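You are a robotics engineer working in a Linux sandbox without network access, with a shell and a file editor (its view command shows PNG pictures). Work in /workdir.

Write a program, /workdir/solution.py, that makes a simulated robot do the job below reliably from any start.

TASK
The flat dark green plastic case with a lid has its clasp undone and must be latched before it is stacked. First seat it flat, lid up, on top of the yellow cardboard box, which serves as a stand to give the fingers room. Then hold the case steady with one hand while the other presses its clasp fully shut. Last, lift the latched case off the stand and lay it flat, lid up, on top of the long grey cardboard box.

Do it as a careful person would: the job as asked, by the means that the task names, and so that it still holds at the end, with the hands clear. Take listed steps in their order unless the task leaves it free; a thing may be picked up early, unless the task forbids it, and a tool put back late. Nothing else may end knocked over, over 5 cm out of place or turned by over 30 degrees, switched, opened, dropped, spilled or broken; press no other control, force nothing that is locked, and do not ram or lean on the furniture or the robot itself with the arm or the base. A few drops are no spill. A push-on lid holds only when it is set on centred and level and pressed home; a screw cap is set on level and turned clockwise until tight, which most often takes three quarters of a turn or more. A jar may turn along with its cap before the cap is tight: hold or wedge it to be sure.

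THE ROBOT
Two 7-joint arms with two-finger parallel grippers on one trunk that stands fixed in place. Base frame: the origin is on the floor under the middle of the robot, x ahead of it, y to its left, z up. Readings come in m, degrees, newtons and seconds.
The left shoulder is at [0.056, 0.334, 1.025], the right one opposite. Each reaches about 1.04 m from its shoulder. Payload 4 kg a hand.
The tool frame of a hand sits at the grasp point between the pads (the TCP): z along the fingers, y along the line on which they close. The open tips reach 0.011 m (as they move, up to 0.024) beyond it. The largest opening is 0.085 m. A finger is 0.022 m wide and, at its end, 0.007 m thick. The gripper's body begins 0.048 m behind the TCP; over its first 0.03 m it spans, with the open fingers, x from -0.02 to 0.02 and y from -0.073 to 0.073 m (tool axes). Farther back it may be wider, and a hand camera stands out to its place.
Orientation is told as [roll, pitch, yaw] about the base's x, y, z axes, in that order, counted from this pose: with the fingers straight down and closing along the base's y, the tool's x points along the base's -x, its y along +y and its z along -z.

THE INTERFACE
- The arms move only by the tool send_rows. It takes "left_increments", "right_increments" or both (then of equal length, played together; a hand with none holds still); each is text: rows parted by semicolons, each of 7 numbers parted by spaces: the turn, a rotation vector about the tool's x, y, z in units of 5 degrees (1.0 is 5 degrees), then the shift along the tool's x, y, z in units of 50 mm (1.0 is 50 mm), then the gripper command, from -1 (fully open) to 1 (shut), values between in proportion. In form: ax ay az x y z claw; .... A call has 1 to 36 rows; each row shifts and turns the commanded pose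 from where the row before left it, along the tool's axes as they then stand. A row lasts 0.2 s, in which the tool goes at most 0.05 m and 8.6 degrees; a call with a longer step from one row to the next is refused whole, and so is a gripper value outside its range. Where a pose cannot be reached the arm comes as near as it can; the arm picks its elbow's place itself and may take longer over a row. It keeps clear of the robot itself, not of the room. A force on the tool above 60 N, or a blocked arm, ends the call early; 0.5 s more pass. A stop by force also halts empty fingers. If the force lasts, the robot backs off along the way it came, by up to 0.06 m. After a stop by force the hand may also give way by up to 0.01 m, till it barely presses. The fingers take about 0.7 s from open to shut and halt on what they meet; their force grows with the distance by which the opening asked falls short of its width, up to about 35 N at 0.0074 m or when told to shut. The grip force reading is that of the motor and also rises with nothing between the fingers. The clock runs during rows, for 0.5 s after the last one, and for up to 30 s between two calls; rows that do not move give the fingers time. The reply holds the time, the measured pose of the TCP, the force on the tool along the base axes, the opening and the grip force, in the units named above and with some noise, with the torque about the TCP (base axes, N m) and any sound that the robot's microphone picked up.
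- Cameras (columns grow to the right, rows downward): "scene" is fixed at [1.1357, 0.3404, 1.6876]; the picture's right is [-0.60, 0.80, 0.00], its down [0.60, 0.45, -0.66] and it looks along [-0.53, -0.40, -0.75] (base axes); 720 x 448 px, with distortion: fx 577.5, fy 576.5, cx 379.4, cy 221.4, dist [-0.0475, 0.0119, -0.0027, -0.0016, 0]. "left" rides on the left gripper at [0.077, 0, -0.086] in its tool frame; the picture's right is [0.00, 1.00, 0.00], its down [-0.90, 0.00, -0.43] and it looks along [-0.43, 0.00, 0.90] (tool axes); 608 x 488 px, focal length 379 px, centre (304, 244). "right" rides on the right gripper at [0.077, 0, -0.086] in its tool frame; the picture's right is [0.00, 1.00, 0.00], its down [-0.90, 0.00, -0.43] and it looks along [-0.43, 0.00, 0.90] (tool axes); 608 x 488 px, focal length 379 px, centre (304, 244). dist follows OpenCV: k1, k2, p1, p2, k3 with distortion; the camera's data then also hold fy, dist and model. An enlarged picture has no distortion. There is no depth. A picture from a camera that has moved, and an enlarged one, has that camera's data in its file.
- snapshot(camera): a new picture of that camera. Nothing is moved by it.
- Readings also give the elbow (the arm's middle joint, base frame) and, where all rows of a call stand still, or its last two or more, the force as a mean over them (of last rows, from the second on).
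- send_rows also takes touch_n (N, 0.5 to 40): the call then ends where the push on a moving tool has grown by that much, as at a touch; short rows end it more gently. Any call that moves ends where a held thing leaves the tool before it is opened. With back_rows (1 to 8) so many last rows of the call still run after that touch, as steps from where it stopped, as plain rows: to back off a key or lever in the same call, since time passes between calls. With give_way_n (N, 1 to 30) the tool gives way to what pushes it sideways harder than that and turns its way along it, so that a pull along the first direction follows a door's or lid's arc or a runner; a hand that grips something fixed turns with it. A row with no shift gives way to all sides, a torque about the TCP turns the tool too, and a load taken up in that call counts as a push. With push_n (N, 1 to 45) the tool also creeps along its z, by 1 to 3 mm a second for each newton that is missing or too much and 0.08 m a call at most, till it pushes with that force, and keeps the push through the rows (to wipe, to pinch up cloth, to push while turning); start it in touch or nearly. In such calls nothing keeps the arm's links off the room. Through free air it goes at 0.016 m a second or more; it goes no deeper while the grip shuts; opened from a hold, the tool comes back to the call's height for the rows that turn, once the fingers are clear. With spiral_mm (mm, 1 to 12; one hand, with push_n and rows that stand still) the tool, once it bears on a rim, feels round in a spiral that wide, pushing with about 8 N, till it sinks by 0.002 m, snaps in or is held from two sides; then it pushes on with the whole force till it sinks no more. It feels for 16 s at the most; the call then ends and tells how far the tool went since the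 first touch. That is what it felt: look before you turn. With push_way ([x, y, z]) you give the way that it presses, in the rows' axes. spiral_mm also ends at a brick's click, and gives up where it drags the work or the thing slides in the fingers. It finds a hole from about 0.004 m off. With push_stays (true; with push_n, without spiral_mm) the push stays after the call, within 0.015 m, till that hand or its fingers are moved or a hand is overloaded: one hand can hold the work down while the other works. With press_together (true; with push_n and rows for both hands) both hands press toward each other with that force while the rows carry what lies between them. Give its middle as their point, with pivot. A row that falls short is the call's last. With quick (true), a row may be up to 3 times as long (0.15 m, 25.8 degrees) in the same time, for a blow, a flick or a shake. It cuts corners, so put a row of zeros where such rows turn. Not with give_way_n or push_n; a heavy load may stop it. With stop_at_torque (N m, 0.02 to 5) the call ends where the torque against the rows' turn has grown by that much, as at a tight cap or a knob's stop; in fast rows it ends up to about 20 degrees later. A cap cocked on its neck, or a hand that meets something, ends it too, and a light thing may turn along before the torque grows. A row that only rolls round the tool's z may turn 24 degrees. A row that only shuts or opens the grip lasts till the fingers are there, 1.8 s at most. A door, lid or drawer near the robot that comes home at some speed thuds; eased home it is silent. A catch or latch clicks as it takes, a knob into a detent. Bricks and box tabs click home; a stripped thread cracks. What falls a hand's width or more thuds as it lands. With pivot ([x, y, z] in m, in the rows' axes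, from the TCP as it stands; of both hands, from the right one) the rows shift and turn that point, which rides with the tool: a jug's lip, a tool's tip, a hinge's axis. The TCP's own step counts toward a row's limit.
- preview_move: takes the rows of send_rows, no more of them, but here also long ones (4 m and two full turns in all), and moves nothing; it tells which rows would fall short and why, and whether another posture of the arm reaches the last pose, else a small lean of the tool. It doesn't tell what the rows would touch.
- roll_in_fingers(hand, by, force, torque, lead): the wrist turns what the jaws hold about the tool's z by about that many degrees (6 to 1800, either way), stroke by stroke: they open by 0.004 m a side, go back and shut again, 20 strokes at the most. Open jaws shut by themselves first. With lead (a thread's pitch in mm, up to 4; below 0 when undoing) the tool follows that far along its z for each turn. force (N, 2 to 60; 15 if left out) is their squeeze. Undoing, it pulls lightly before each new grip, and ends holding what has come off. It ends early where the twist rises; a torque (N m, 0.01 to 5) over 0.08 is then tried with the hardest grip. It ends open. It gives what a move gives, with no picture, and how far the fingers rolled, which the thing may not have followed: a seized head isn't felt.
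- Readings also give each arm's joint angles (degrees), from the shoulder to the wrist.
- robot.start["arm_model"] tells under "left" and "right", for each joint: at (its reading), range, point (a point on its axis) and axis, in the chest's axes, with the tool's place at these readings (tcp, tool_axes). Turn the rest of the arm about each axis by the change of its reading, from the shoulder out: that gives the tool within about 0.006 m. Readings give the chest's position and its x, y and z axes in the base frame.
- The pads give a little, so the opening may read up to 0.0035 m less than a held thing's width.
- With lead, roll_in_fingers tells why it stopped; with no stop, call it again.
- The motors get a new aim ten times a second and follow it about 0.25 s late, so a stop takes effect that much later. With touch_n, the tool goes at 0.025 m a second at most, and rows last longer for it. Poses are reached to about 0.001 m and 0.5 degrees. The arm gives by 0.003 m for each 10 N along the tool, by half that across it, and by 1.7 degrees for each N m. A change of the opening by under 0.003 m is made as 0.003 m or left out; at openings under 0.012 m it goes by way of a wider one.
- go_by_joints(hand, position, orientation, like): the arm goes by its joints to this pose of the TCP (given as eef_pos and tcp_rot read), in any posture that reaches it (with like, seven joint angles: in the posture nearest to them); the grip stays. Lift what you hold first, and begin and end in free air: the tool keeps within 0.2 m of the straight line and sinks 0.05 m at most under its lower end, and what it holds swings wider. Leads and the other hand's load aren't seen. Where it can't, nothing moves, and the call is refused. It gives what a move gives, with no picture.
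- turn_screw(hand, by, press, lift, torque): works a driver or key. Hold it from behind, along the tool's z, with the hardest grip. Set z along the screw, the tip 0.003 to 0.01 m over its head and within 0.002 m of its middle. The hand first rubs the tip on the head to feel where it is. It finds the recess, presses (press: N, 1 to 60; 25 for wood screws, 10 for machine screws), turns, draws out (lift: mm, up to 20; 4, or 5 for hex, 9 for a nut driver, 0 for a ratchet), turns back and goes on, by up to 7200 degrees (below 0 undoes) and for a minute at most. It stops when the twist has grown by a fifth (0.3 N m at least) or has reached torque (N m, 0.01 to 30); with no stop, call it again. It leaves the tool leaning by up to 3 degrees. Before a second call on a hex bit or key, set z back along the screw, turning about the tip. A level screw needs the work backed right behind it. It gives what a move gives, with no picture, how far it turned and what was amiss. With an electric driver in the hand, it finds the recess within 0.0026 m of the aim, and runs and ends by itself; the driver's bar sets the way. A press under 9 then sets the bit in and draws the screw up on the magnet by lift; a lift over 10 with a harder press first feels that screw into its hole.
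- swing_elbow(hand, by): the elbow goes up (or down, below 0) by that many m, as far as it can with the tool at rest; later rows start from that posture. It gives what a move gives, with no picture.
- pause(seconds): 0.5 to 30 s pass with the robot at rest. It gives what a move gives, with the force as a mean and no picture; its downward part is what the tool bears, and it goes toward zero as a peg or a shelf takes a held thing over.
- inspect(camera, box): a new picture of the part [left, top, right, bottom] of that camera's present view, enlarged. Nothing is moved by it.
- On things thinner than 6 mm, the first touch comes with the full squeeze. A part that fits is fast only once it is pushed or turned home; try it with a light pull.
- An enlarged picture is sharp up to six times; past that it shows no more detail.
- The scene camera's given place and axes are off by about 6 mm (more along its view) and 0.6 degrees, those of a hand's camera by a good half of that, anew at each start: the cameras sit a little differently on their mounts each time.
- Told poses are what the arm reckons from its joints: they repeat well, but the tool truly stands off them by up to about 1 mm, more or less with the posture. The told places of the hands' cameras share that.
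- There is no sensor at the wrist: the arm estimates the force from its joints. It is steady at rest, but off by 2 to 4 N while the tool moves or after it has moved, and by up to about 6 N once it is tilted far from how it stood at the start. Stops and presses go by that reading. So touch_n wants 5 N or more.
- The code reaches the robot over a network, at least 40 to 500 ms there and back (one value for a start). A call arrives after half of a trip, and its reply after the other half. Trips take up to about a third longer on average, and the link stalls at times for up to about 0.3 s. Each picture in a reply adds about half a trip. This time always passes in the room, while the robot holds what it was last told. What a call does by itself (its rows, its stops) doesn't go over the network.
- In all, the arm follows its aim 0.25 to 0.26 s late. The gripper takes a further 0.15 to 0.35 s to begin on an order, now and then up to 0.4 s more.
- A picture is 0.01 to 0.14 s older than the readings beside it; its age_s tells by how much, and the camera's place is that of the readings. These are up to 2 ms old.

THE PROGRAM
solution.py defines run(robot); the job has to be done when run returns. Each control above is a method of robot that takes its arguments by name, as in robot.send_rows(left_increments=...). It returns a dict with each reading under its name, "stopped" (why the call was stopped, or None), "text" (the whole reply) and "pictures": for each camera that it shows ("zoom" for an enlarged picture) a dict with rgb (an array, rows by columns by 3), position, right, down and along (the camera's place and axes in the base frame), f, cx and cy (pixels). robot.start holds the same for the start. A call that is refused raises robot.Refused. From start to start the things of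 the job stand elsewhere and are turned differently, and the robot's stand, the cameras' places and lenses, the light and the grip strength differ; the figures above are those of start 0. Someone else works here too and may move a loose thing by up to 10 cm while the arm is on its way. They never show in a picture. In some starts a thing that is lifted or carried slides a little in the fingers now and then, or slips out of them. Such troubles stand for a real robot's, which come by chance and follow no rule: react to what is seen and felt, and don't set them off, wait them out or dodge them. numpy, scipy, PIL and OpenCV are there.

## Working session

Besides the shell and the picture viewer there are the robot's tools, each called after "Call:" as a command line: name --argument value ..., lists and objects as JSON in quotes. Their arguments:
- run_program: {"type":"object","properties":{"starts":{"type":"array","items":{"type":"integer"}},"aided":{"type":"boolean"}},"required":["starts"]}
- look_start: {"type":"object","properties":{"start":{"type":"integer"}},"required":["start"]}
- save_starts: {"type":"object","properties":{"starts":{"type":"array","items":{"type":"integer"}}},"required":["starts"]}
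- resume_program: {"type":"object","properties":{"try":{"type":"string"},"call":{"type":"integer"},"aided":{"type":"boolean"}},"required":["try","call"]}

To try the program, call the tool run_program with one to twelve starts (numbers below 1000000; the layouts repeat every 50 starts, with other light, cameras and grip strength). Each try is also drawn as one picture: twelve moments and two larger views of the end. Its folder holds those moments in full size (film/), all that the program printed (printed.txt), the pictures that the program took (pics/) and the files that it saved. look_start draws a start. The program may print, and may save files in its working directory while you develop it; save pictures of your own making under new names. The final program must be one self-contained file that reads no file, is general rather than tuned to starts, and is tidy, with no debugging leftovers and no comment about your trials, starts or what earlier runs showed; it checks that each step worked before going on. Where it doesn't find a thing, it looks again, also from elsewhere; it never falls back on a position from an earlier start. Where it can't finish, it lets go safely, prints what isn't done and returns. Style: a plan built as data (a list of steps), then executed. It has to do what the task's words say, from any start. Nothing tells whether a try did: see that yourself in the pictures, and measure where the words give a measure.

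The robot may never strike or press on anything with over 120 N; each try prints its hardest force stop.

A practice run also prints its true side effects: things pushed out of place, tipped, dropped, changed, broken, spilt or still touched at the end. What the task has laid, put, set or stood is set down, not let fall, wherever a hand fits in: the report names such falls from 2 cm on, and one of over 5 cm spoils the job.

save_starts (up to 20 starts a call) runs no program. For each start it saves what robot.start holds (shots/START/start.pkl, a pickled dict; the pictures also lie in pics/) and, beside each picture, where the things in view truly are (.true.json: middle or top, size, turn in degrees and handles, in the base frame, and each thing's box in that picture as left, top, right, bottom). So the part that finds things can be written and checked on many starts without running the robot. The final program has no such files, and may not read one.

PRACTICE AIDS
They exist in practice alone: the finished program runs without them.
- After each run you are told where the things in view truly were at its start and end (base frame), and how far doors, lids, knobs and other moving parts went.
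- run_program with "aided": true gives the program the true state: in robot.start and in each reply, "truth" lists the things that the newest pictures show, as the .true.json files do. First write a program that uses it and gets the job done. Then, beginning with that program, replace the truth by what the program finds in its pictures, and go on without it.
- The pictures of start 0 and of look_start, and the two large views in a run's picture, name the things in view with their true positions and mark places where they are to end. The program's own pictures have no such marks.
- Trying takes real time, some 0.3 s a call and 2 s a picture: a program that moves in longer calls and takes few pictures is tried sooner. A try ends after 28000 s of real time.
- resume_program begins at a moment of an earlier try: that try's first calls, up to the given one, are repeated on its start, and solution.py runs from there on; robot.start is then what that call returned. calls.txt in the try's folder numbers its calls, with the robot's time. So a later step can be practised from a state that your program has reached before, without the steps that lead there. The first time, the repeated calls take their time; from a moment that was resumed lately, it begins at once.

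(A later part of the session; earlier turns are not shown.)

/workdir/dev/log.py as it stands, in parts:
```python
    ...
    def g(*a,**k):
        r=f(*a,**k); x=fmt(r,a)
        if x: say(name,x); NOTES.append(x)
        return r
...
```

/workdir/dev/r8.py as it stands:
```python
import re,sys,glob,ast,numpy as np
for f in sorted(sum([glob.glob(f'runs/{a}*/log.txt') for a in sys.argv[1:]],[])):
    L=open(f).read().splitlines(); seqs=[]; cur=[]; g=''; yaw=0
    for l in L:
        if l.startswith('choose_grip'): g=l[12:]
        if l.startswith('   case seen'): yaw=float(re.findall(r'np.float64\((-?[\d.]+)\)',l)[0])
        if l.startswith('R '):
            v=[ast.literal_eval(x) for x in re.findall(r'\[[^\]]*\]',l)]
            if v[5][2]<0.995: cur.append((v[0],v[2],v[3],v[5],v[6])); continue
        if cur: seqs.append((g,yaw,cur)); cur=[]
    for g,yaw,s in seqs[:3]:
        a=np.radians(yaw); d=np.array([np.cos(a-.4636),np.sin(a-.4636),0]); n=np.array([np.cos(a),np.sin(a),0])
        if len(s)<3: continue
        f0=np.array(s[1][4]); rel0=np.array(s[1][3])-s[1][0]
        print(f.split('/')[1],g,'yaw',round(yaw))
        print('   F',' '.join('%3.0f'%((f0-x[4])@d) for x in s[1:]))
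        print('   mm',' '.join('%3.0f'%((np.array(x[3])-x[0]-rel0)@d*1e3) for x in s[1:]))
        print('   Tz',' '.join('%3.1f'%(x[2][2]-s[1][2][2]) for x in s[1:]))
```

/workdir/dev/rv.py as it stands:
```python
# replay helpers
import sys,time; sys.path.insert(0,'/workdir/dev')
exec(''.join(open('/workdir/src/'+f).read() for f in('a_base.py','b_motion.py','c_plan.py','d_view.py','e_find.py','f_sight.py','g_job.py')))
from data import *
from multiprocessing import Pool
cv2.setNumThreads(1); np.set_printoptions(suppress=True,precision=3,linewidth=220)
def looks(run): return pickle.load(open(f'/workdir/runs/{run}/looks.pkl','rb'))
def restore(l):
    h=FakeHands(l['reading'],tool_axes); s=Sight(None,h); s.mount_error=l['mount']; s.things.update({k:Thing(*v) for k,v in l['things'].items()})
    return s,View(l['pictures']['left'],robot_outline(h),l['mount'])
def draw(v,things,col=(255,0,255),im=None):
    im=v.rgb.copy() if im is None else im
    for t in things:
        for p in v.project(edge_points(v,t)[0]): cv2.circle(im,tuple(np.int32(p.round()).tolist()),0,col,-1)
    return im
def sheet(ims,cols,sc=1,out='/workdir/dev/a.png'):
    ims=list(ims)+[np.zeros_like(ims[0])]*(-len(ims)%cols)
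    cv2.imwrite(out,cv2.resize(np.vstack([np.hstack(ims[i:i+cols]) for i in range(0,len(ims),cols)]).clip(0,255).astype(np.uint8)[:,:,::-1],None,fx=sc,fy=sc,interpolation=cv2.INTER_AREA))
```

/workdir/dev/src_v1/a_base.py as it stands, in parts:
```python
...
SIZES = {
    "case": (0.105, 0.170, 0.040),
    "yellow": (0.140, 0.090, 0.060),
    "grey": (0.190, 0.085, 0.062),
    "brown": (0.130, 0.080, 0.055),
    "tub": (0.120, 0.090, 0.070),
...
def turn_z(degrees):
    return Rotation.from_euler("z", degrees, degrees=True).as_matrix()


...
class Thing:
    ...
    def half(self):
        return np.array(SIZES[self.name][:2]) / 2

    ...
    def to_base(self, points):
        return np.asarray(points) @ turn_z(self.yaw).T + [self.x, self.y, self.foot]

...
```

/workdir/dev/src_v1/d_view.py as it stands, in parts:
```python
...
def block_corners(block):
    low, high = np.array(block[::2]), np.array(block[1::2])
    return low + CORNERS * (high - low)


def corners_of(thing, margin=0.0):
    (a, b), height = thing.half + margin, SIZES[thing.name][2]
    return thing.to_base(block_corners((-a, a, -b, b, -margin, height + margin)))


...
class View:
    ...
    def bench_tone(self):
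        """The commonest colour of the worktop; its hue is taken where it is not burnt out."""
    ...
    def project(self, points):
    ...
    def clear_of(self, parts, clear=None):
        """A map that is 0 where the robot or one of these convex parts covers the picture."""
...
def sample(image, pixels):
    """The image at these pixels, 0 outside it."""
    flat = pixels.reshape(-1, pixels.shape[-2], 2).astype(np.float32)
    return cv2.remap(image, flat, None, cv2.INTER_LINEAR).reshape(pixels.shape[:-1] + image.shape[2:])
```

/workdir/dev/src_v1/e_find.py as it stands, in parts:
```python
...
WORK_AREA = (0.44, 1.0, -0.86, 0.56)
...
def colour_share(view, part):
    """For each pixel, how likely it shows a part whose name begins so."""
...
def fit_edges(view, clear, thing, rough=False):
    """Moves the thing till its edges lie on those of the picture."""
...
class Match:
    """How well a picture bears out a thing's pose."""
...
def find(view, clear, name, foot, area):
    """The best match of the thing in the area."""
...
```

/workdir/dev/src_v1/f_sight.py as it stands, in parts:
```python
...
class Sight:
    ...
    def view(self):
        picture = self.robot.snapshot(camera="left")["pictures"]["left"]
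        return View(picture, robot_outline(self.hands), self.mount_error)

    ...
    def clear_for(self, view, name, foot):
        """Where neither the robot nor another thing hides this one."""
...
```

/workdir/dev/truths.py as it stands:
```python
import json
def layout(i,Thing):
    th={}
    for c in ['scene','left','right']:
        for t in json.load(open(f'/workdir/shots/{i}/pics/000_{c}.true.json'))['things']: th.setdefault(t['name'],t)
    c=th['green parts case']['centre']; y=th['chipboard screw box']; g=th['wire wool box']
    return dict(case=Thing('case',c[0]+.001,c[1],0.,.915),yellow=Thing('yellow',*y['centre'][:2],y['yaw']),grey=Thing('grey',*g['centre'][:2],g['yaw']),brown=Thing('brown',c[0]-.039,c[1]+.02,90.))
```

```bash
cd /workdir && cat > dev/c1.py <<'E'
exec(open('dev/rv.py').read())
from truths import layout
def all_runs():
    seen={}
    for f in sorted(glob.glob('/workdir/runs/*/looks.pkl')):
        n=f.split('/')[-2]
        if int(n[:3])>=16: seen[int(n.split('start')[1])]=n
    return seen
def one(item):
    st,run=item; L=looks(run); T=layout(st%50,Thing); rng=np.random.default_rng(0); out=[]
    for i,l in enumerate(L[:6]):
        if 'left' not in l['pictures'] or 'mount' not in l: continue
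        s,v=restore(l); rec=dict(st=st,i=i,bench=v.bench_tone())
        for t in T.values():
            s.things.update(T); cl=s.clear_for(v,t.name,t.foot)
            m=Match(v,cl,fit_edges(v,cl,t)); rec['m'+t.name]=(m.seen,m.agreement,m.colour); t=m.thing
            if m.seen<.3: continue
            H=SIZES[t.name][2]; g=rng.uniform(-.75,.75,(200,2)); faces={'top':np.c_[g*t.half,np.full(200,H)]}
            for ax in(0,1):
                for sg in(-1,1):
                    n=np.zeros(3); n[ax]=sg; P=np.zeros((200,3)); P[:,ax]=sg*t.half[ax]; P[:,1-ax]=g[:,0]*t.half[1-ax]; P[:,2]=H/2+g[:,1]*H*.35
                    d=v.position-t.to_base(P.mean(0))
                    if (turn_z(t.yaw)@n)@d/np.linalg.norm(d)>0.25: faces[f'side{ax}']=P
            for k,P in faces.items():
                u=v.project(t.to_base(P))[None]; ok=sample(cl,u)[0]>.99; c=sample(v.tones,u)[0]; key=t.name+' '+k
                sel={key:ok} if key!='case top' else {'case label':ok&(P[:,1]<0.0)&(P[:,1]>-0.05)&(abs(P[:,0])<0.025),'case green':ok&(P[:,1]>0.045)}
                for kk,q in sel.items():
                    if q.sum()>15: rec[kk]=np.median(c[q],0)
        out.append(rec)
    return out
if __name__=='__main__':
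    R=sum(Pool(2).map(one,all_runs().items()),[]); pickle.dump(R,open('dev/c1.pkl','wb')); print(len(all_runs()),len(R))
    for k in('case green','case label','case side0','case side1','grey top','grey side0','grey side1','yellow top','yellow side0','brown top','brown side0','brown side1'):
        S=[r for r in R if k in r]
        if not S: continue
        a=np.array([r[k] for r in S]); print(k.ljust(12),len(S),np.median(a,0),a.std(0),a.min(0),a.max(0))
    for n in('case','yellow','grey','brown'):
        a=np.array([(r['st'],r['i'],*r['m'+n]) for r in R if r['m'+n][0]>.45]); 
        if len(a): print(n,len(a),'lowest colour',a[np.argsort(a[:,4])[:8]].round(2).tolist(),'\n lowest agree',a[np.argsort(a[:,3])[:6]].round(2).tolist())
E
OMP_NUM_THREADS=1 python dev/c1.py
```

```text
43 258
case green   211 [-0.868 -0.213 -0.134] [0.126 0.03  0.034] [-1.26  -0.285 -0.201] [-0.575 -0.111 -0.028]
case label   211 [-1.127 -0.082 -0.229] [0.134 0.016 0.027] [-1.368 -0.109 -0.27 ] [-0.83   0.009 -0.107]
case side0   49 [-1.439 -0.191 -0.051] [0.1   0.027 0.05 ] [-1.614 -0.273 -0.157] [-1.121 -0.12   0.073]
case side1   13 [-1.54  -0.095  0.046] [0.076 0.036 0.036] [-1.725 -0.178 -0.016] [-1.437 -0.056  0.114]
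grey top     183 [-0.127 -0.095 -0.208] [0.08  0.02  0.035] [-0.236 -0.148 -0.321] [ 0.155 -0.021 -0.132]
grey side0   113 [-0.815 -0.    -0.026] [0.126 0.032 0.067] [-1.024 -0.089 -0.221] [-0.284  0.053  0.091]
grey side1   119 [-0.745 -0.    -0.027] [0.146 0.032 0.068] [-1.071 -0.088 -0.208] [-0.294  0.082  0.089]
yellow top   222 [-0.224  0.052  0.74 ] [0.06  0.019 0.093] [-0.357 -0.032  0.395] [-0.026  0.09   0.888]
yellow side0 133 [-1.096  0.161  1.08 ] [0.164 0.038 0.156] [-1.435 -0.019  0.579] [-0.469  0.23   1.394]
brown top    188 [-0.35   0.058  0.149] [0.088 0.018 0.033] [-0.627  0.021  0.094] [-0.195  0.116  0.252]
brown side0  4 [-0.972  0.146  0.34 ] [0.01  0.014 0.022] [-0.992  0.133  0.311] [-0.965  0.167  0.365]
brown side1  42 [-0.841  0.105  0.248] [0.138 0.023 0.041] [-1.004  0.042  0.141] [-0.38   0.151  0.335]
case 211 lowest colour [[7305.0, 0.0, 1.0, 1.0, 0.38], [113.0, 0.0, 1.0, 1.0, 0.72], [122.0, 0.0, 1.0, 1.0, 0.83], [113.0, 5.0, 1.0, 0.94, 0.85], [108.0, 0.0, 1.0, 1.0, 0.86], [674.0, 0.0, 1.0, 1.0, 0.87], [2016.0, 0.0, 1.0, 1.0, 0.89], [129.0, 4.0, 1.0, 0.86, 0.9]] 
 lowest agree [[128.0, 4.0, 1.0, 0.72, 0.97], [129.0, 3.0, 1.0, 0.78, 0.92], [104.0, 4.0, 1.0, 0.83, 0.96], [108.0, 4.0, 1.0, 0.84, 0.94], [109.0, 4.0, 1.0, 0.84, 0.97], [88811.0, 4.0, 1.0, 0.84, 0.96]]
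yellow 213 lowest colour [[9920.0, 0.0, 0.95, 0.99, 0.78], [2016.0, 0.0, 1.0, 0.97, 0.82], [9920.0, 3.0, 0.99, 0.99, 0.86], [9920.0, 5.0, 1.0, 1.0, 0.86], [9920.0, 2.0, 1.0, 0.99, 0.91], [106.0, 0.0, 1.0, 0.99, 0.91], [55523.0, 2.0, 0.66, 0.98, 0.92], [64.0, 5.0, 1.0, 0.97, 0.92]] 
 lowest agree [[115.0, 2.0, 1.0, 0.85, 0.98], [125.0, 5.0, 1.0, 0.87, 0.97], [1265.0, 5.0, 0.91, 0.87, 0.98], [125.0, 3.0, 1.0, 0.89, 0.97], [1265.0, 2.0, 1.0, 0.9, 0.98], [1265.0, 3.0, 0.9, 0.9, 0.98]]
grey 173 lowest colour [[41022.0, 0.0, 1.0, 0.95, 0.68], [41022.0, 5.0, 1.0, 0.93, 0.7], [7305.0, 0.0, 0.81, 1.0, 0.74], [9920.0, 0.0, 0.9, 1.0, 0.75], [9920.0, 3.0, 1.0, 1.0, 0.78], [9920.0, 5.0, 1.0, 0.99, 0.8], [64.0, 3.0, 1.0, 0.98, 0.81], [127.0, 0.0, 1.0, 0.65, 0.81]] 
 lowest agree [[102.0, 3.0, 1.0, 0.64, 0.89], [127.0, 0.0, 1.0, 0.65, 0.81], [121.0, 5.0, 0.86, 0.86, 0.96], [104.0, 3.0, 0.94, 0.86, 0.9], [121.0, 0.0, 0.79, 0.88, 0.95], [117.0, 1.0, 0.8, 0.89, 0.95]]
brown 198 lowest colour [[108.0, 2.0, 0.53, 1.0, 0.41], [118.0, 0.0, 0.59, 1.0, 0.55], [340017.0, 2.0, 0.63, 0.76, 0.56], [12029.0, 2.0, 0.58, 0.82, 0.59], [88811.0, 2.0, 0.58, 0.9, 0.59], [104.0, 2.0, 0.63, 0.97, 0.59], [128.0, 2.0, 0.64, 1.0, 0.6], [118.0, 2.0, 0.55, 0.99, 0.65]] 
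 lowest agree [[103.0, 2.0, 0.62, 0.7, 0.89], [117.0, 2.0, 0.64, 0.71, 0.66], [102.0, 2.0, 0.63, 0.74, 0.85], [116.0, 2.0, 0.63, 0.75, 0.78], [340017.0, 2.0, 0.63, 0.76, 0.56], [900018.0, 2.0, 0.55, 0.77, 0.9]]
```

```bash
cd /workdir && python dev/r8.py 026 && cat > dev/c2.py <<'E'
exec(open('dev/rv.py').read())
from truths import layout
from c1 import all_runs
def lid(view,clear,case):
    g=view.tones[...,2]-view.tones[...,1]; out=[]
    for lo,hi in((.042,.066),(-.015,.015),(-.066,-.042)):
        x,y=np.meshgrid(np.linspace(-.025,.025,9),np.linspace(lo,hi,7)); px=view.project(case.to_base(np.stack([x,y,np.full_like(x,.04)],-1)))
        ok=sample(clear,px)>.99; out.append(np.median(sample(g,px)[ok]) if ok.mean()>.25 else np.nan)
    return out[0]-out[1],out[2]-out[1]
def one(item):
    st,run=item; L=looks(run); T=layout(st%50,Thing); out=[]
    for i,l in enumerate(L):
        if i>12 and i%3: continue
        s,v=restore(l)
        if i<=1 or i==len(L)-1 or i==6:
            for n in('case','yellow','grey'):
                # mask the true thing to provoke false matches
                t=T[n] if n!='case' or i<=1 else s.things['case']
                cl=v.clear_of([corners_of(t,.01)])
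                for foot in((.915,.86) if n=='case' else (.86,)):
                    m=find(v,cl,n,foot,WORK_AREA); out.append(('F',n,st,i,m.thing.x,m.thing.y,m.seen,m.agreement,m.colour,*(lid(v,cl,m.thing) if n=='case' else (0,0))))
        nx=L[min(i+1,len(L)-1)]['things']
        if st!=7305 and 'case' in s.things and i>1 or i==0:
            c=s.things.get('case',T['case']); m=Match(v,v.clear,fit_edges(v,v.clear,c))
            if m.seen>.48 and m.agreement>.7: out.append(('T','case',st,i,m.thing.x,m.thing.y,m.seen,m.agreement,m.colour,*lid(v,v.clear,m.thing)))
    return out
if __name__=='__main__':
    R=sum(Pool(2).map(one,all_runs().items()),[]); pickle.dump(R,open('dev/c2.pkl','wb'))
    for n in('case','yellow','grey'):
        a=np.array([r[2:] for r in R if r[:2]==('F',n)]); b=a[(a[:,4]>.4)&(a[:,6]>.15)]; print(n,len(a),len(b)); print(b[np.argsort(-b[:,5])[:12]].round(2))
    a=np.array([r[2:] for r in R if r[0]=='T']); print(len(a),np.nanquantile(a[:,4:],[0,.01,.05,.5,.95,.99,1],axis=0),np.isnan(a).sum(0))
    print(a[np.argsort(a[:,6])[:10]].round(2))
E
cd dev && cd .. && OMP_NUM_THREADS=1 python dev/c2.py
```

```text
026_start12029 g[ 40 -63 105] c0.9 yaw -65
   F   0   1   4   5   7   8  -3
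   mm   0   2   4   4   5   8   2
   Tz 0.0 -0.1 -0.2 -0.1 -0.1 -0.0 0.1
026_start1265 g[ 32 -72  68] c1.3 yaw -61
   F   0   2   3   3   6   8   9  -1
   mm   0   1   4   4   5   6   8   1
   Tz 0.0 -0.1 0.1 0.0 0.1 0.2 0.1 0.4
026_start340017 g[ 36 -66  90] c0.1 yaw -75
   F   0   1   3   3   5   7  -3
   mm   0   1   3   4   5   8   3
   Tz 0.0 -0.2 -0.2 0.0 -0.1 -0.4 0.1
026_start55523 g[ 36 -69 105] c0.5 yaw -62
   F   0   2   5   7  10  11  11  -3
   mm   0   1   2   3   3   4   6   3
   Tz 0.0 -0.0 -0.0 -0.2 -0.2 -0.3 -0.4 -0.1
026_start674 g[-40 -45  22] c1.9 yaw -50
   F   0   2   3   6   8  11  13   0
   mm   0   1   3   4   5   6   6   2
   Tz 0.0 -0.1 -0.1 -0.1 -0.2 -0.3 0.3 0.1
026_start7305 g[-36 -51  15] c2.1 yaw -54
   F   0   2   5   7  10  12  15  18  19  21  23  -1
   mm   0   2   3   3   4   5   5   6  10  11  14   1
   Tz 0.0 -0.1 -0.1 -0.1 -0.2 -0.2 0.0 -0.1 -0.4 -0.3 -0.2 0.1
026_start88811 g[ 36 -69 135] c0.7 yaw -85
   F   0   1   3   5   6   7  -4
   mm   0   1   2   3   5   6   1
   Tz 0.0 -0.2 -0.1 -0.2 -0.1 -0.1 0.1
026_start9920 g[-36 -51  15] c2.2 yaw -50
   F   0   3   6   9  13  15  20  22  25  30  -1
   mm   0   0   1   1   2   2   2   4   4   5   1
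   Tz 0.0 -0.0 0.1 0.2 0.2 -0.2 0.0 0.1 0.2 0.3 0.4
case 300 104
[[   108.        6.        1.03     -0.03      1.        0.94      0.73      0.01      0.01]
 [   101.        1.        1.       -0.76      0.82      0.9       0.72     -0.01      0.  ]
 [   116.        6.        1.03     -0.03      1.        0.9       0.69      0.        0.01]
 [   127.        1.        0.99     -0.8       0.76      0.89      0.6       0.        0.01]
 [   106.        1.        0.9      -0.67      1.        0.89      0.45      0.03      0.02]
 [ 41022.        1.        0.99     -0.77      0.81      0.88      0.76     -0.01      0.01]
 [   120.       30.        0.88     -0.71      0.82      0.88      0.65     -0.02      0.  ]
 [340017.        1.        1.       -0.73      0.82      0.88      0.68     -0.01      0.  ]
 [   108.        1.        0.98     -0.78      0.8       0.88      0.71     -0.01      0.  ]
 [   103.        1.        0.99     -0.78      0.8       0.88      0.65     -0.01      0.01]
 [    64.        1.        1.01     -0.75      0.83      0.87      0.81     -0.01      0.01]
 [   124.        1.        0.99     -0.78      0.78      0.87      0.72      0.        0.  ]]
yellow 150 0
[]
grey 150 90
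[[   674.        1.        0.94     -0.87      0.92      0.9       0.64      0.        0.  ]
 [   100.        1.        0.95     -0.86      0.94      0.88      0.61      0.        0.  ]
 [   117.       30.        0.98     -0.82      0.72      0.87      0.7       0.        0.  ]
 [   125.        0.        0.62     -0.43      0.49      0.87      0.92      0.        0.  ]
 [  9920.        0.        0.62      0.39      0.4       0.87      0.41      0.        0.  ]
 [  1265.        1.        0.95     -0.84      1.        0.86      0.6       0.        0.  ]
 [340017.        1.        0.94     -0.81      1.        0.86      0.69      0.        0.  ]
 [ 88811.        1.        0.92     -0.87      1.        0.86      0.68      0.        0.  ]
 [   119.        1.        0.95     -0.86      0.98      0.86      0.76      0.        0.  ]
 [   107.        1.        0.96     -0.86      0.93      0.86      0.61      0.        0.  ]
 [  5010.        1.        0.95     -0.87      0.92      0.86      0.64      0.        0.  ]
 [  7305.        1.        0.94     -0.85      1.        0.85      0.67      0.        0.  ]]
705 [[ 0.53   0.775  0.38   0.146 -0.018]
 [ 0.745  0.802  0.828  0.183 -0.013]
 [ 0.761  0.87   0.938  0.194 -0.008]
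 [ 1.     0.942  0.974  0.241  0.   ]
 [ 1.     1.     0.984  0.302  0.008]
 [ 1.     1.     0.987  0.315  0.012]
 [ 1.     1.     0.989  0.331  0.016]] [ 0  0  0  0  0  0  0  1 43]
[[7305.      0.      0.72    0.26    1.      1.      0.38    0.18   -0.01]
 [ 113.      0.      0.72    0.26    1.      1.      0.72    0.19   -0.  ]
 [ 113.     10.      0.72    0.26    0.84    0.92    0.8     0.25   -0.  ]
 [ 113.      9.      0.72    0.26    0.84    0.94    0.8     0.22    0.  ]
 [ 113.      8.      0.72    0.26    1.      0.95    0.81    0.22    0.  ]
 [ 108.     24.      0.65   -0.08    1.      0.96    0.82    0.26    0.  ]
 [ 113.      6.      0.72    0.26    1.      0.95    0.82    0.21    0.  ]
 [ 122.      0.      0.72    0.21    1.      1.      0.83    0.2    -0.  ]
 [ 113.      5.      0.72    0.26    1.      0.94    0.85    0.21    0.  ]
 [ 108.      0.      0.68    0.22    1.      1.      0.86    0.15   -0.  ]]
```

```bash
cd /workdir && ls runs/026_start9920/film runs/026_start9920/pics | head -40; grep -n 'view\|press\|choose' runs/026_start9920/log.txt | sed -n 20,40p; awk '/^view 19/,/^view 22/' runs/026_start9920/log.txt | cut -c1-330 | sed 's/\[[-0-9., ]*\] L/L/'
```

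```text
runs/026_start9920/film:
00_0s.png
01_14s.png
02_28s.png
03_54s.png
04_65s.png
05_77s.png
06_89s.png
07_101s.png
08_115s.png
09_138s.png
10_158s.png
11_170s.png

runs/026_start9920/pics:
000_left.json
000_left.png
000_right.json
000_right.png
000_scene.json
000_scene.png
003_left.json
003_left.png
006_left.json
006_left.png
009_left.json
009_left.png
011_left.json
011_left.png
014_left.json
014_left.png
021_left.json
021_left.png
024_left.json
024_left.png
027_left.json
027_left.png
034_left.json
034_left.png
036_left.json
118:choose_grip g[-36 -51  15] c2.2
120:view 16 88.8
127:view 17 91.3
137:view 18 99.0
140:view 19 101.2
156:view 20 124.4
160:view 21 127.2
161:view 22 127.2
167:view 23 132.8
173:choose_grip g[-36 -66  45] c0.2
175:view 24 135.7
182:view 25 138.4
192:view 26 146.2
195:view 27 148.8
202:view 28 152.5
208:choose_rest rest0.0
210:view 29 158.0
219:view 30 164.2
225:view 31 169.7
view 19 101.2
   case seen (array([0.5919, 0.0169]), np.float64(-50.3), np.float64(0.92))  0.1s
R 103.4 [0.5301, 0.0119, 0.9399] [89.9, -0.4, -124.8] 0.04 [4.2, -5.5, 3.5] [0.24, -0.26, 0.43] L [0.521, 0.1055, 1.0703] [-1.5, 1.1, -0.1] None
R 105.4 [0.5301, 0.0119, 0.9399] [89.9, -0.3, -124.8] 0.04 [4.2, -5.3, 3.6] [0.23, -0.26, 0.43] L [0.5384, 0.0849, 0.9836] [-1.7, 1.3, 0.8] None
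R 108.7 [0.5301, 0.0119, 0.9398] [89.9, -0.3, -124.8] 0.04 [4.3, -5.4, 3.5] [0.26, -0.27, 0.39] L [0.5401, 0.0828, 0.9529] [-1.7, 1.4, 2.4] None
R 110.1 [0.5302, 0.0115, 0.9399] [89.9, -0.3, -124.9] 0.04 [5.5, -9.1, 2.2] [0.26, -0.16, 0.38] L [0.5405, 0.082, 0.953] [-2.5, 4.7, 0.8] None
R 111.3 [0.5311, 0.0119, 0.9399] [90.0, -0.2, -125.0] 0.04 [4.7, -12.8, 1.9] [0.41, -0.28, 0.52] L [0.5413, 0.082, 0.9531] [-2.0, 7.2, 2.0] None
R 112.5 [0.5312, 0.012, 0.9398] [90.1, -0.2, -125.1] 0.04 [5.3, -15.4, 1.1] [0.36, -0.42, 0.55] L [0.5418, 0.0815, 0.953] [-3.5, 10.1, 2.3] None
R 113.8 [0.5317, 0.0119, 0.9398] [90.1, -0.1, -125.3] 0.04 [5.8, -17.4, 1.6] [0.45, -0.38, 0.55] L [0.5427, 0.0812, 0.953] [-2.0, 14.3, 1.0] None
R 115.0 [0.5322, 0.0118, 0.9398] [90.2, 0.0, -125.5] 0.04 [6.3, -19.7, 1.2] [0.33, -0.43, 0.17] L [0.5437, 0.0809, 0.953] [-2.9, 16.6, 1.4] None
R 116.2 [0.5322, 0.0118, 0.9395] [90.2, 0.1, -125.6] 0.04 [7.2, -23.4, 0.6] [0.42, -0.55, 0.43] L [0.5441, 0.0808, 0.953] [-4.8, 21.0, 2.3] None
R 117.5 [0.5323, 0.0121, 0.9394] [90.3, 0.3, -125.6] 0.04 [7.6, -26.0, 0.9] [0.51, -0.63, 0.48] L [0.5447, 0.0793, 0.953] [-6.1, 23.2, 1.6] None
R 118.7 [0.5326, 0.0122, 0.9396] [90.1, 0.4, -125.8] 0.04 [8.9, -30.2, 0.8] [0.47, -0.59, 0.54] L [0.5452, 0.0791, 0.9533] [-6.5, 26.4, 2.1] None
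R 119.9 [0.5332, 0.0123, 0.94] [90.1, 0.5, -126.0] 0.04 [8.8, -35.1, 1.2] [0.69, -0.66, 0.65] L [0.5465, 0.0787, 0.9534] [-8.1, 30.4, 1.8] None
R 121.8 [0.5295, 0.0123, 0.9399] [89.8, -0.1, -124.6] 0.04 [3.6, -6.5, 2.0] [0.27, -0.24, 0.77] L [0.5403, 0.0827, 0.9529] [-0.5, 0.4, 0.5] None
R 124.4 [0.5297, 0.0122, 0.94] [89.9, -0.2, -124.7] 0.04 [4.1, -6.5, 2.3] [0.27, -0.23, 0.68] L [0.5208, 0.1055, 1.0703] [-1.5, 1.4, -2.0] None
view 20 124.4
   case seen (array([0.5917, 0.0168]), np.float64(-50.3), np.float64(0.92))  0.1s
clasp_sticks_out tab False
R 127.2 [0.5298, 0.0121, 0.94] [89.9, -0.2, -124.8] 0.04 [5.3, -4.5, 2.3] [0.12, -0.17, 0.38] L [0.4885, 0.1632, 1.191] [-0.7, 1.9, 0.7] None
view 21 127.2
view 22 127.2
```

View /workdir/runs/026_start9920/film.png

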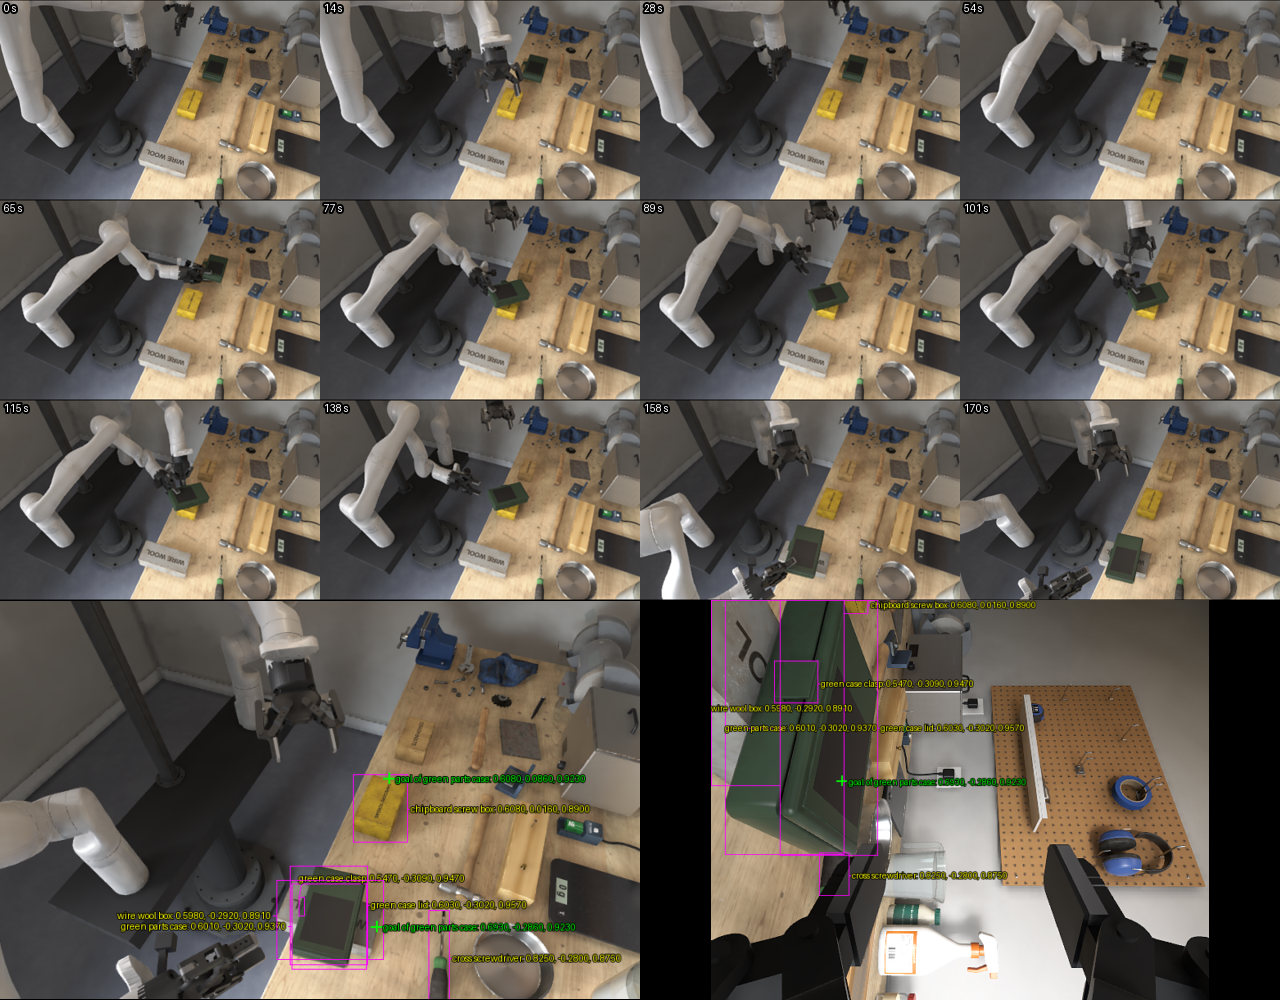

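```bash
cd /workdir && cat > dev/c3.py <<'E'
exec(open('dev/rv.py').read())
from truths import layout
from c1 import all_runs
def ring(view,clear,t):
    ones=np.ones_like(clear); flat=lambda m: t.to_base(block_corners((-t.half[0]-m,t.half[0]+m,-t.half[1]-m,t.half[1]+m,0,0)))
    band=(1-view.clear_of([flat(.04)],ones))*view.clear_of([corners_of(t,.004)],clear)
    return (colour_share(view,'bench')*band).sum()/(band.sum()+20),band.sum()
def one(item):
    st,run=item; L=looks(run); T=layout(st%50,Thing); out=[]
    for i,l in enumerate(L):
        if i>6 and i%2: continue
        s,v=restore(l)
        if i<=1 or i==len(L)-1 or i==6:
            for n in('grey',):
                cl=v.clear_of([corners_of(T[n],.01)])
                m=find(v,cl,n,.86,WORK_AREA); out.append(('F',n,st,i,m.thing.x,m.thing.y,m.seen,m.agreement,m.colour,*ring(v,cl,m.thing)))
        for n in('grey','yellow','brown'):
            s.things.setdefault(n,T[n]); cl=s.clear_for(v,n,.86); m=Match(v,cl,fit_edges(v,cl,T[n]))
            if m.seen>.48 and m.agreement>.7: out.append(('T',n,st,i,m.thing.x,m.thing.y,m.seen,m.agreement,m.colour,*ring(v,cl,m.thing)))
    return out
if __name__=='__main__':
    R=sum(Pool(2).map(one,all_runs().items()),[])
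    a=np.array([r[2:] for r in R if r[0]=='F']); b=a[(a[:,4]>.4)&(a[:,6]>.2)&(a[:,5]>.7)]; print(len(a),len(b)); print(b[np.argsort(-b[:,7])[:10]].round(2)); print(b[b[:,3]>-.72].round(2))
    for n in('grey','yellow','brown'):
        a=np.array([r[2:] for r in R if r[:2]==('T',n)]); print(n,len(a),np.quantile(a[:,4:],[0,.01,.05,.5],axis=0))
E
OMP_NUM_THREADS=1 python dev/c3.py
```

```text
156 71
[[  100.       0.       1.01     0.42     0.56     0.78     0.68     0.78  3940.  ]
 [ 5010.       0.       1.01     0.42     0.58     0.77     0.68     0.77  3459.  ]
 [  123.       0.       1.       0.42     0.56     0.75     0.73     0.76  3310.  ]
 [  129.       6.       0.92     0.42     0.45     0.73     0.86     0.68  1469.  ]
 [  105.       6.       0.92     0.47     0.45     0.76     0.87     0.64  1567.  ]
 [ 5010.       6.       0.97     0.42     0.46     0.78     0.79     0.64  1609.  ]
 [12029.       6.       0.92     0.42     0.46     0.75     0.82     0.64  1532.  ]
 [70011.       6.       0.92     0.42     0.47     0.81     0.78     0.63  1544.  ]
 [  104.       6.       0.93     0.41     0.5      0.73     0.73     0.62  2080.  ]
 [  105.       0.       0.88     0.4      0.48     0.77     0.82     0.62  7753.  ]]
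[[    57.        0.        0.97      0.41      0.49      0.8       0.64      0.45   1774.  ]
 [   112.        0.        0.58     -0.34      0.59      0.74      0.74      0.2    3065.  ]
 [   113.        6.        0.93      0.47      0.45      0.72      0.89      0.02   1646.  ]
 [   115.        6.        0.97      0.46      0.44      0.77      0.84      0.52   1720.  ]
 [   116.        6.        0.87      0.41      0.45      0.73      0.75      0.61   1934.  ]
 [   117.        6.        0.97      0.46      0.49      0.8       0.74      0.57   1944.  ]
 [   119.        0.        0.96      0.42      0.47      0.82      0.69      0.49   1751.  ]
 [   119.        6.        0.98      0.41      0.45      0.74      0.8       0.61   2099.  ]
 [   123.        0.        1.        0.42      0.56      0.75      0.73      0.76   3310.  ]
 [   123.        6.        0.98      0.41      0.53      0.74      0.7       0.52   2329.  ]
 [   100.        0.        1.01      0.42      0.56      0.78      0.68      0.78   3940.  ]
 [   100.        6.        0.97      0.42      0.44      0.74      0.8       0.61   1737.  ]
 [   101.        0.        0.99      0.42      0.53      0.85      0.71      0.32   2140.  ]
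 [   125.        0.        0.62     -0.43      0.49      0.87      0.92      0.08   1831.  ]
 [   125.        6.        0.62     -0.48      0.56      0.81      0.92      0.     1393.  ]
 [   126.        0.        0.88      0.37      0.51      0.81      0.73      0.51   3346.  ]
 [   127.        0.        0.93      0.37      0.53      0.82      0.62      0.43   2123.  ]
 [   128.        6.        0.97      0.47      0.5       0.78      0.71      0.59   2306.  ]
 [   129.        6.        0.92      0.42      0.45      0.73      0.86      0.68   1469.  ]
 [   103.        6.        0.92      0.42      0.47      0.71      0.8       0.54   1766.  ]
 [   104.        6.        0.93      0.41      0.5       0.73      0.73      0.62   2080.  ]
 [   105.        0.        0.88      0.4       0.48      0.77      0.82      0.62   7753.  ]
 [   105.        6.        0.92      0.47      0.45      0.76      0.87      0.64   1567.  ]
 [   106.        6.        0.62     -0.46      0.51      0.74      0.78      0.      846.  ]
 [   107.        0.        0.68     -0.42      0.71      0.73      0.7       0.06   1253.  ]
 [  5010.        0.        1.01      0.42      0.58      0.77      0.68      0.77   3459.  ]
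 [  5010.        6.        0.97      0.42      0.46      0.78      0.79      0.64   1609.  ]
 [ 70011.        6.        0.92      0.42      0.47      0.81      0.78      0.63   1544.  ]
 [900018.        6.        0.92      0.42      0.47      0.73      0.82      0.32   1703.  ]
 [ 12029.        6.        0.92      0.42      0.46      0.75      0.82      0.64   1532.  ]
 [ 55523.        0.        0.97      0.42      0.47      0.75      0.69      0.43   1948.  ]
 [   674.        6.        0.92      0.42      0.46      0.76      0.84      0.62   1761.  ]
 [  7305.        0.        0.72      0.25      1.        0.74      0.62      0.29  13234.  ]
 [  9920.        0.        0.62      0.39      0.4       0.87      0.41      0.26   7966.  ]
 [  9920.        6.        0.87      0.47      0.42      0.8       0.66      0.45   1714.  ]]
grey 646 [[   0.482    0.855    0.679    0.096  531.   ]
 [   0.491    0.876    0.757    0.2    869.35 ]
 [   0.518    0.921    0.827    0.342 1429.5  ]
 [   0.985    0.981    0.936    0.743 3220.5  ]]
yellow 399 [[   0.481    0.704    0.151    0.21   743.   ]
 [   0.481    0.833    0.86     0.234 1060.96 ]
 [   0.496    0.902    0.929    0.356 1984.3  ]
 [   0.968    0.982    0.976    0.803 4752.   ]]
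brown 286 [[   0.489    0.702    0.187    0.12  6512.   ]
 [   0.493    0.709    0.289    0.32  6522.85 ]
 [   0.508    0.755    0.361    0.53  7064.5  ]
 [   0.629    0.947    0.925    0.881 9301.   ]]
```

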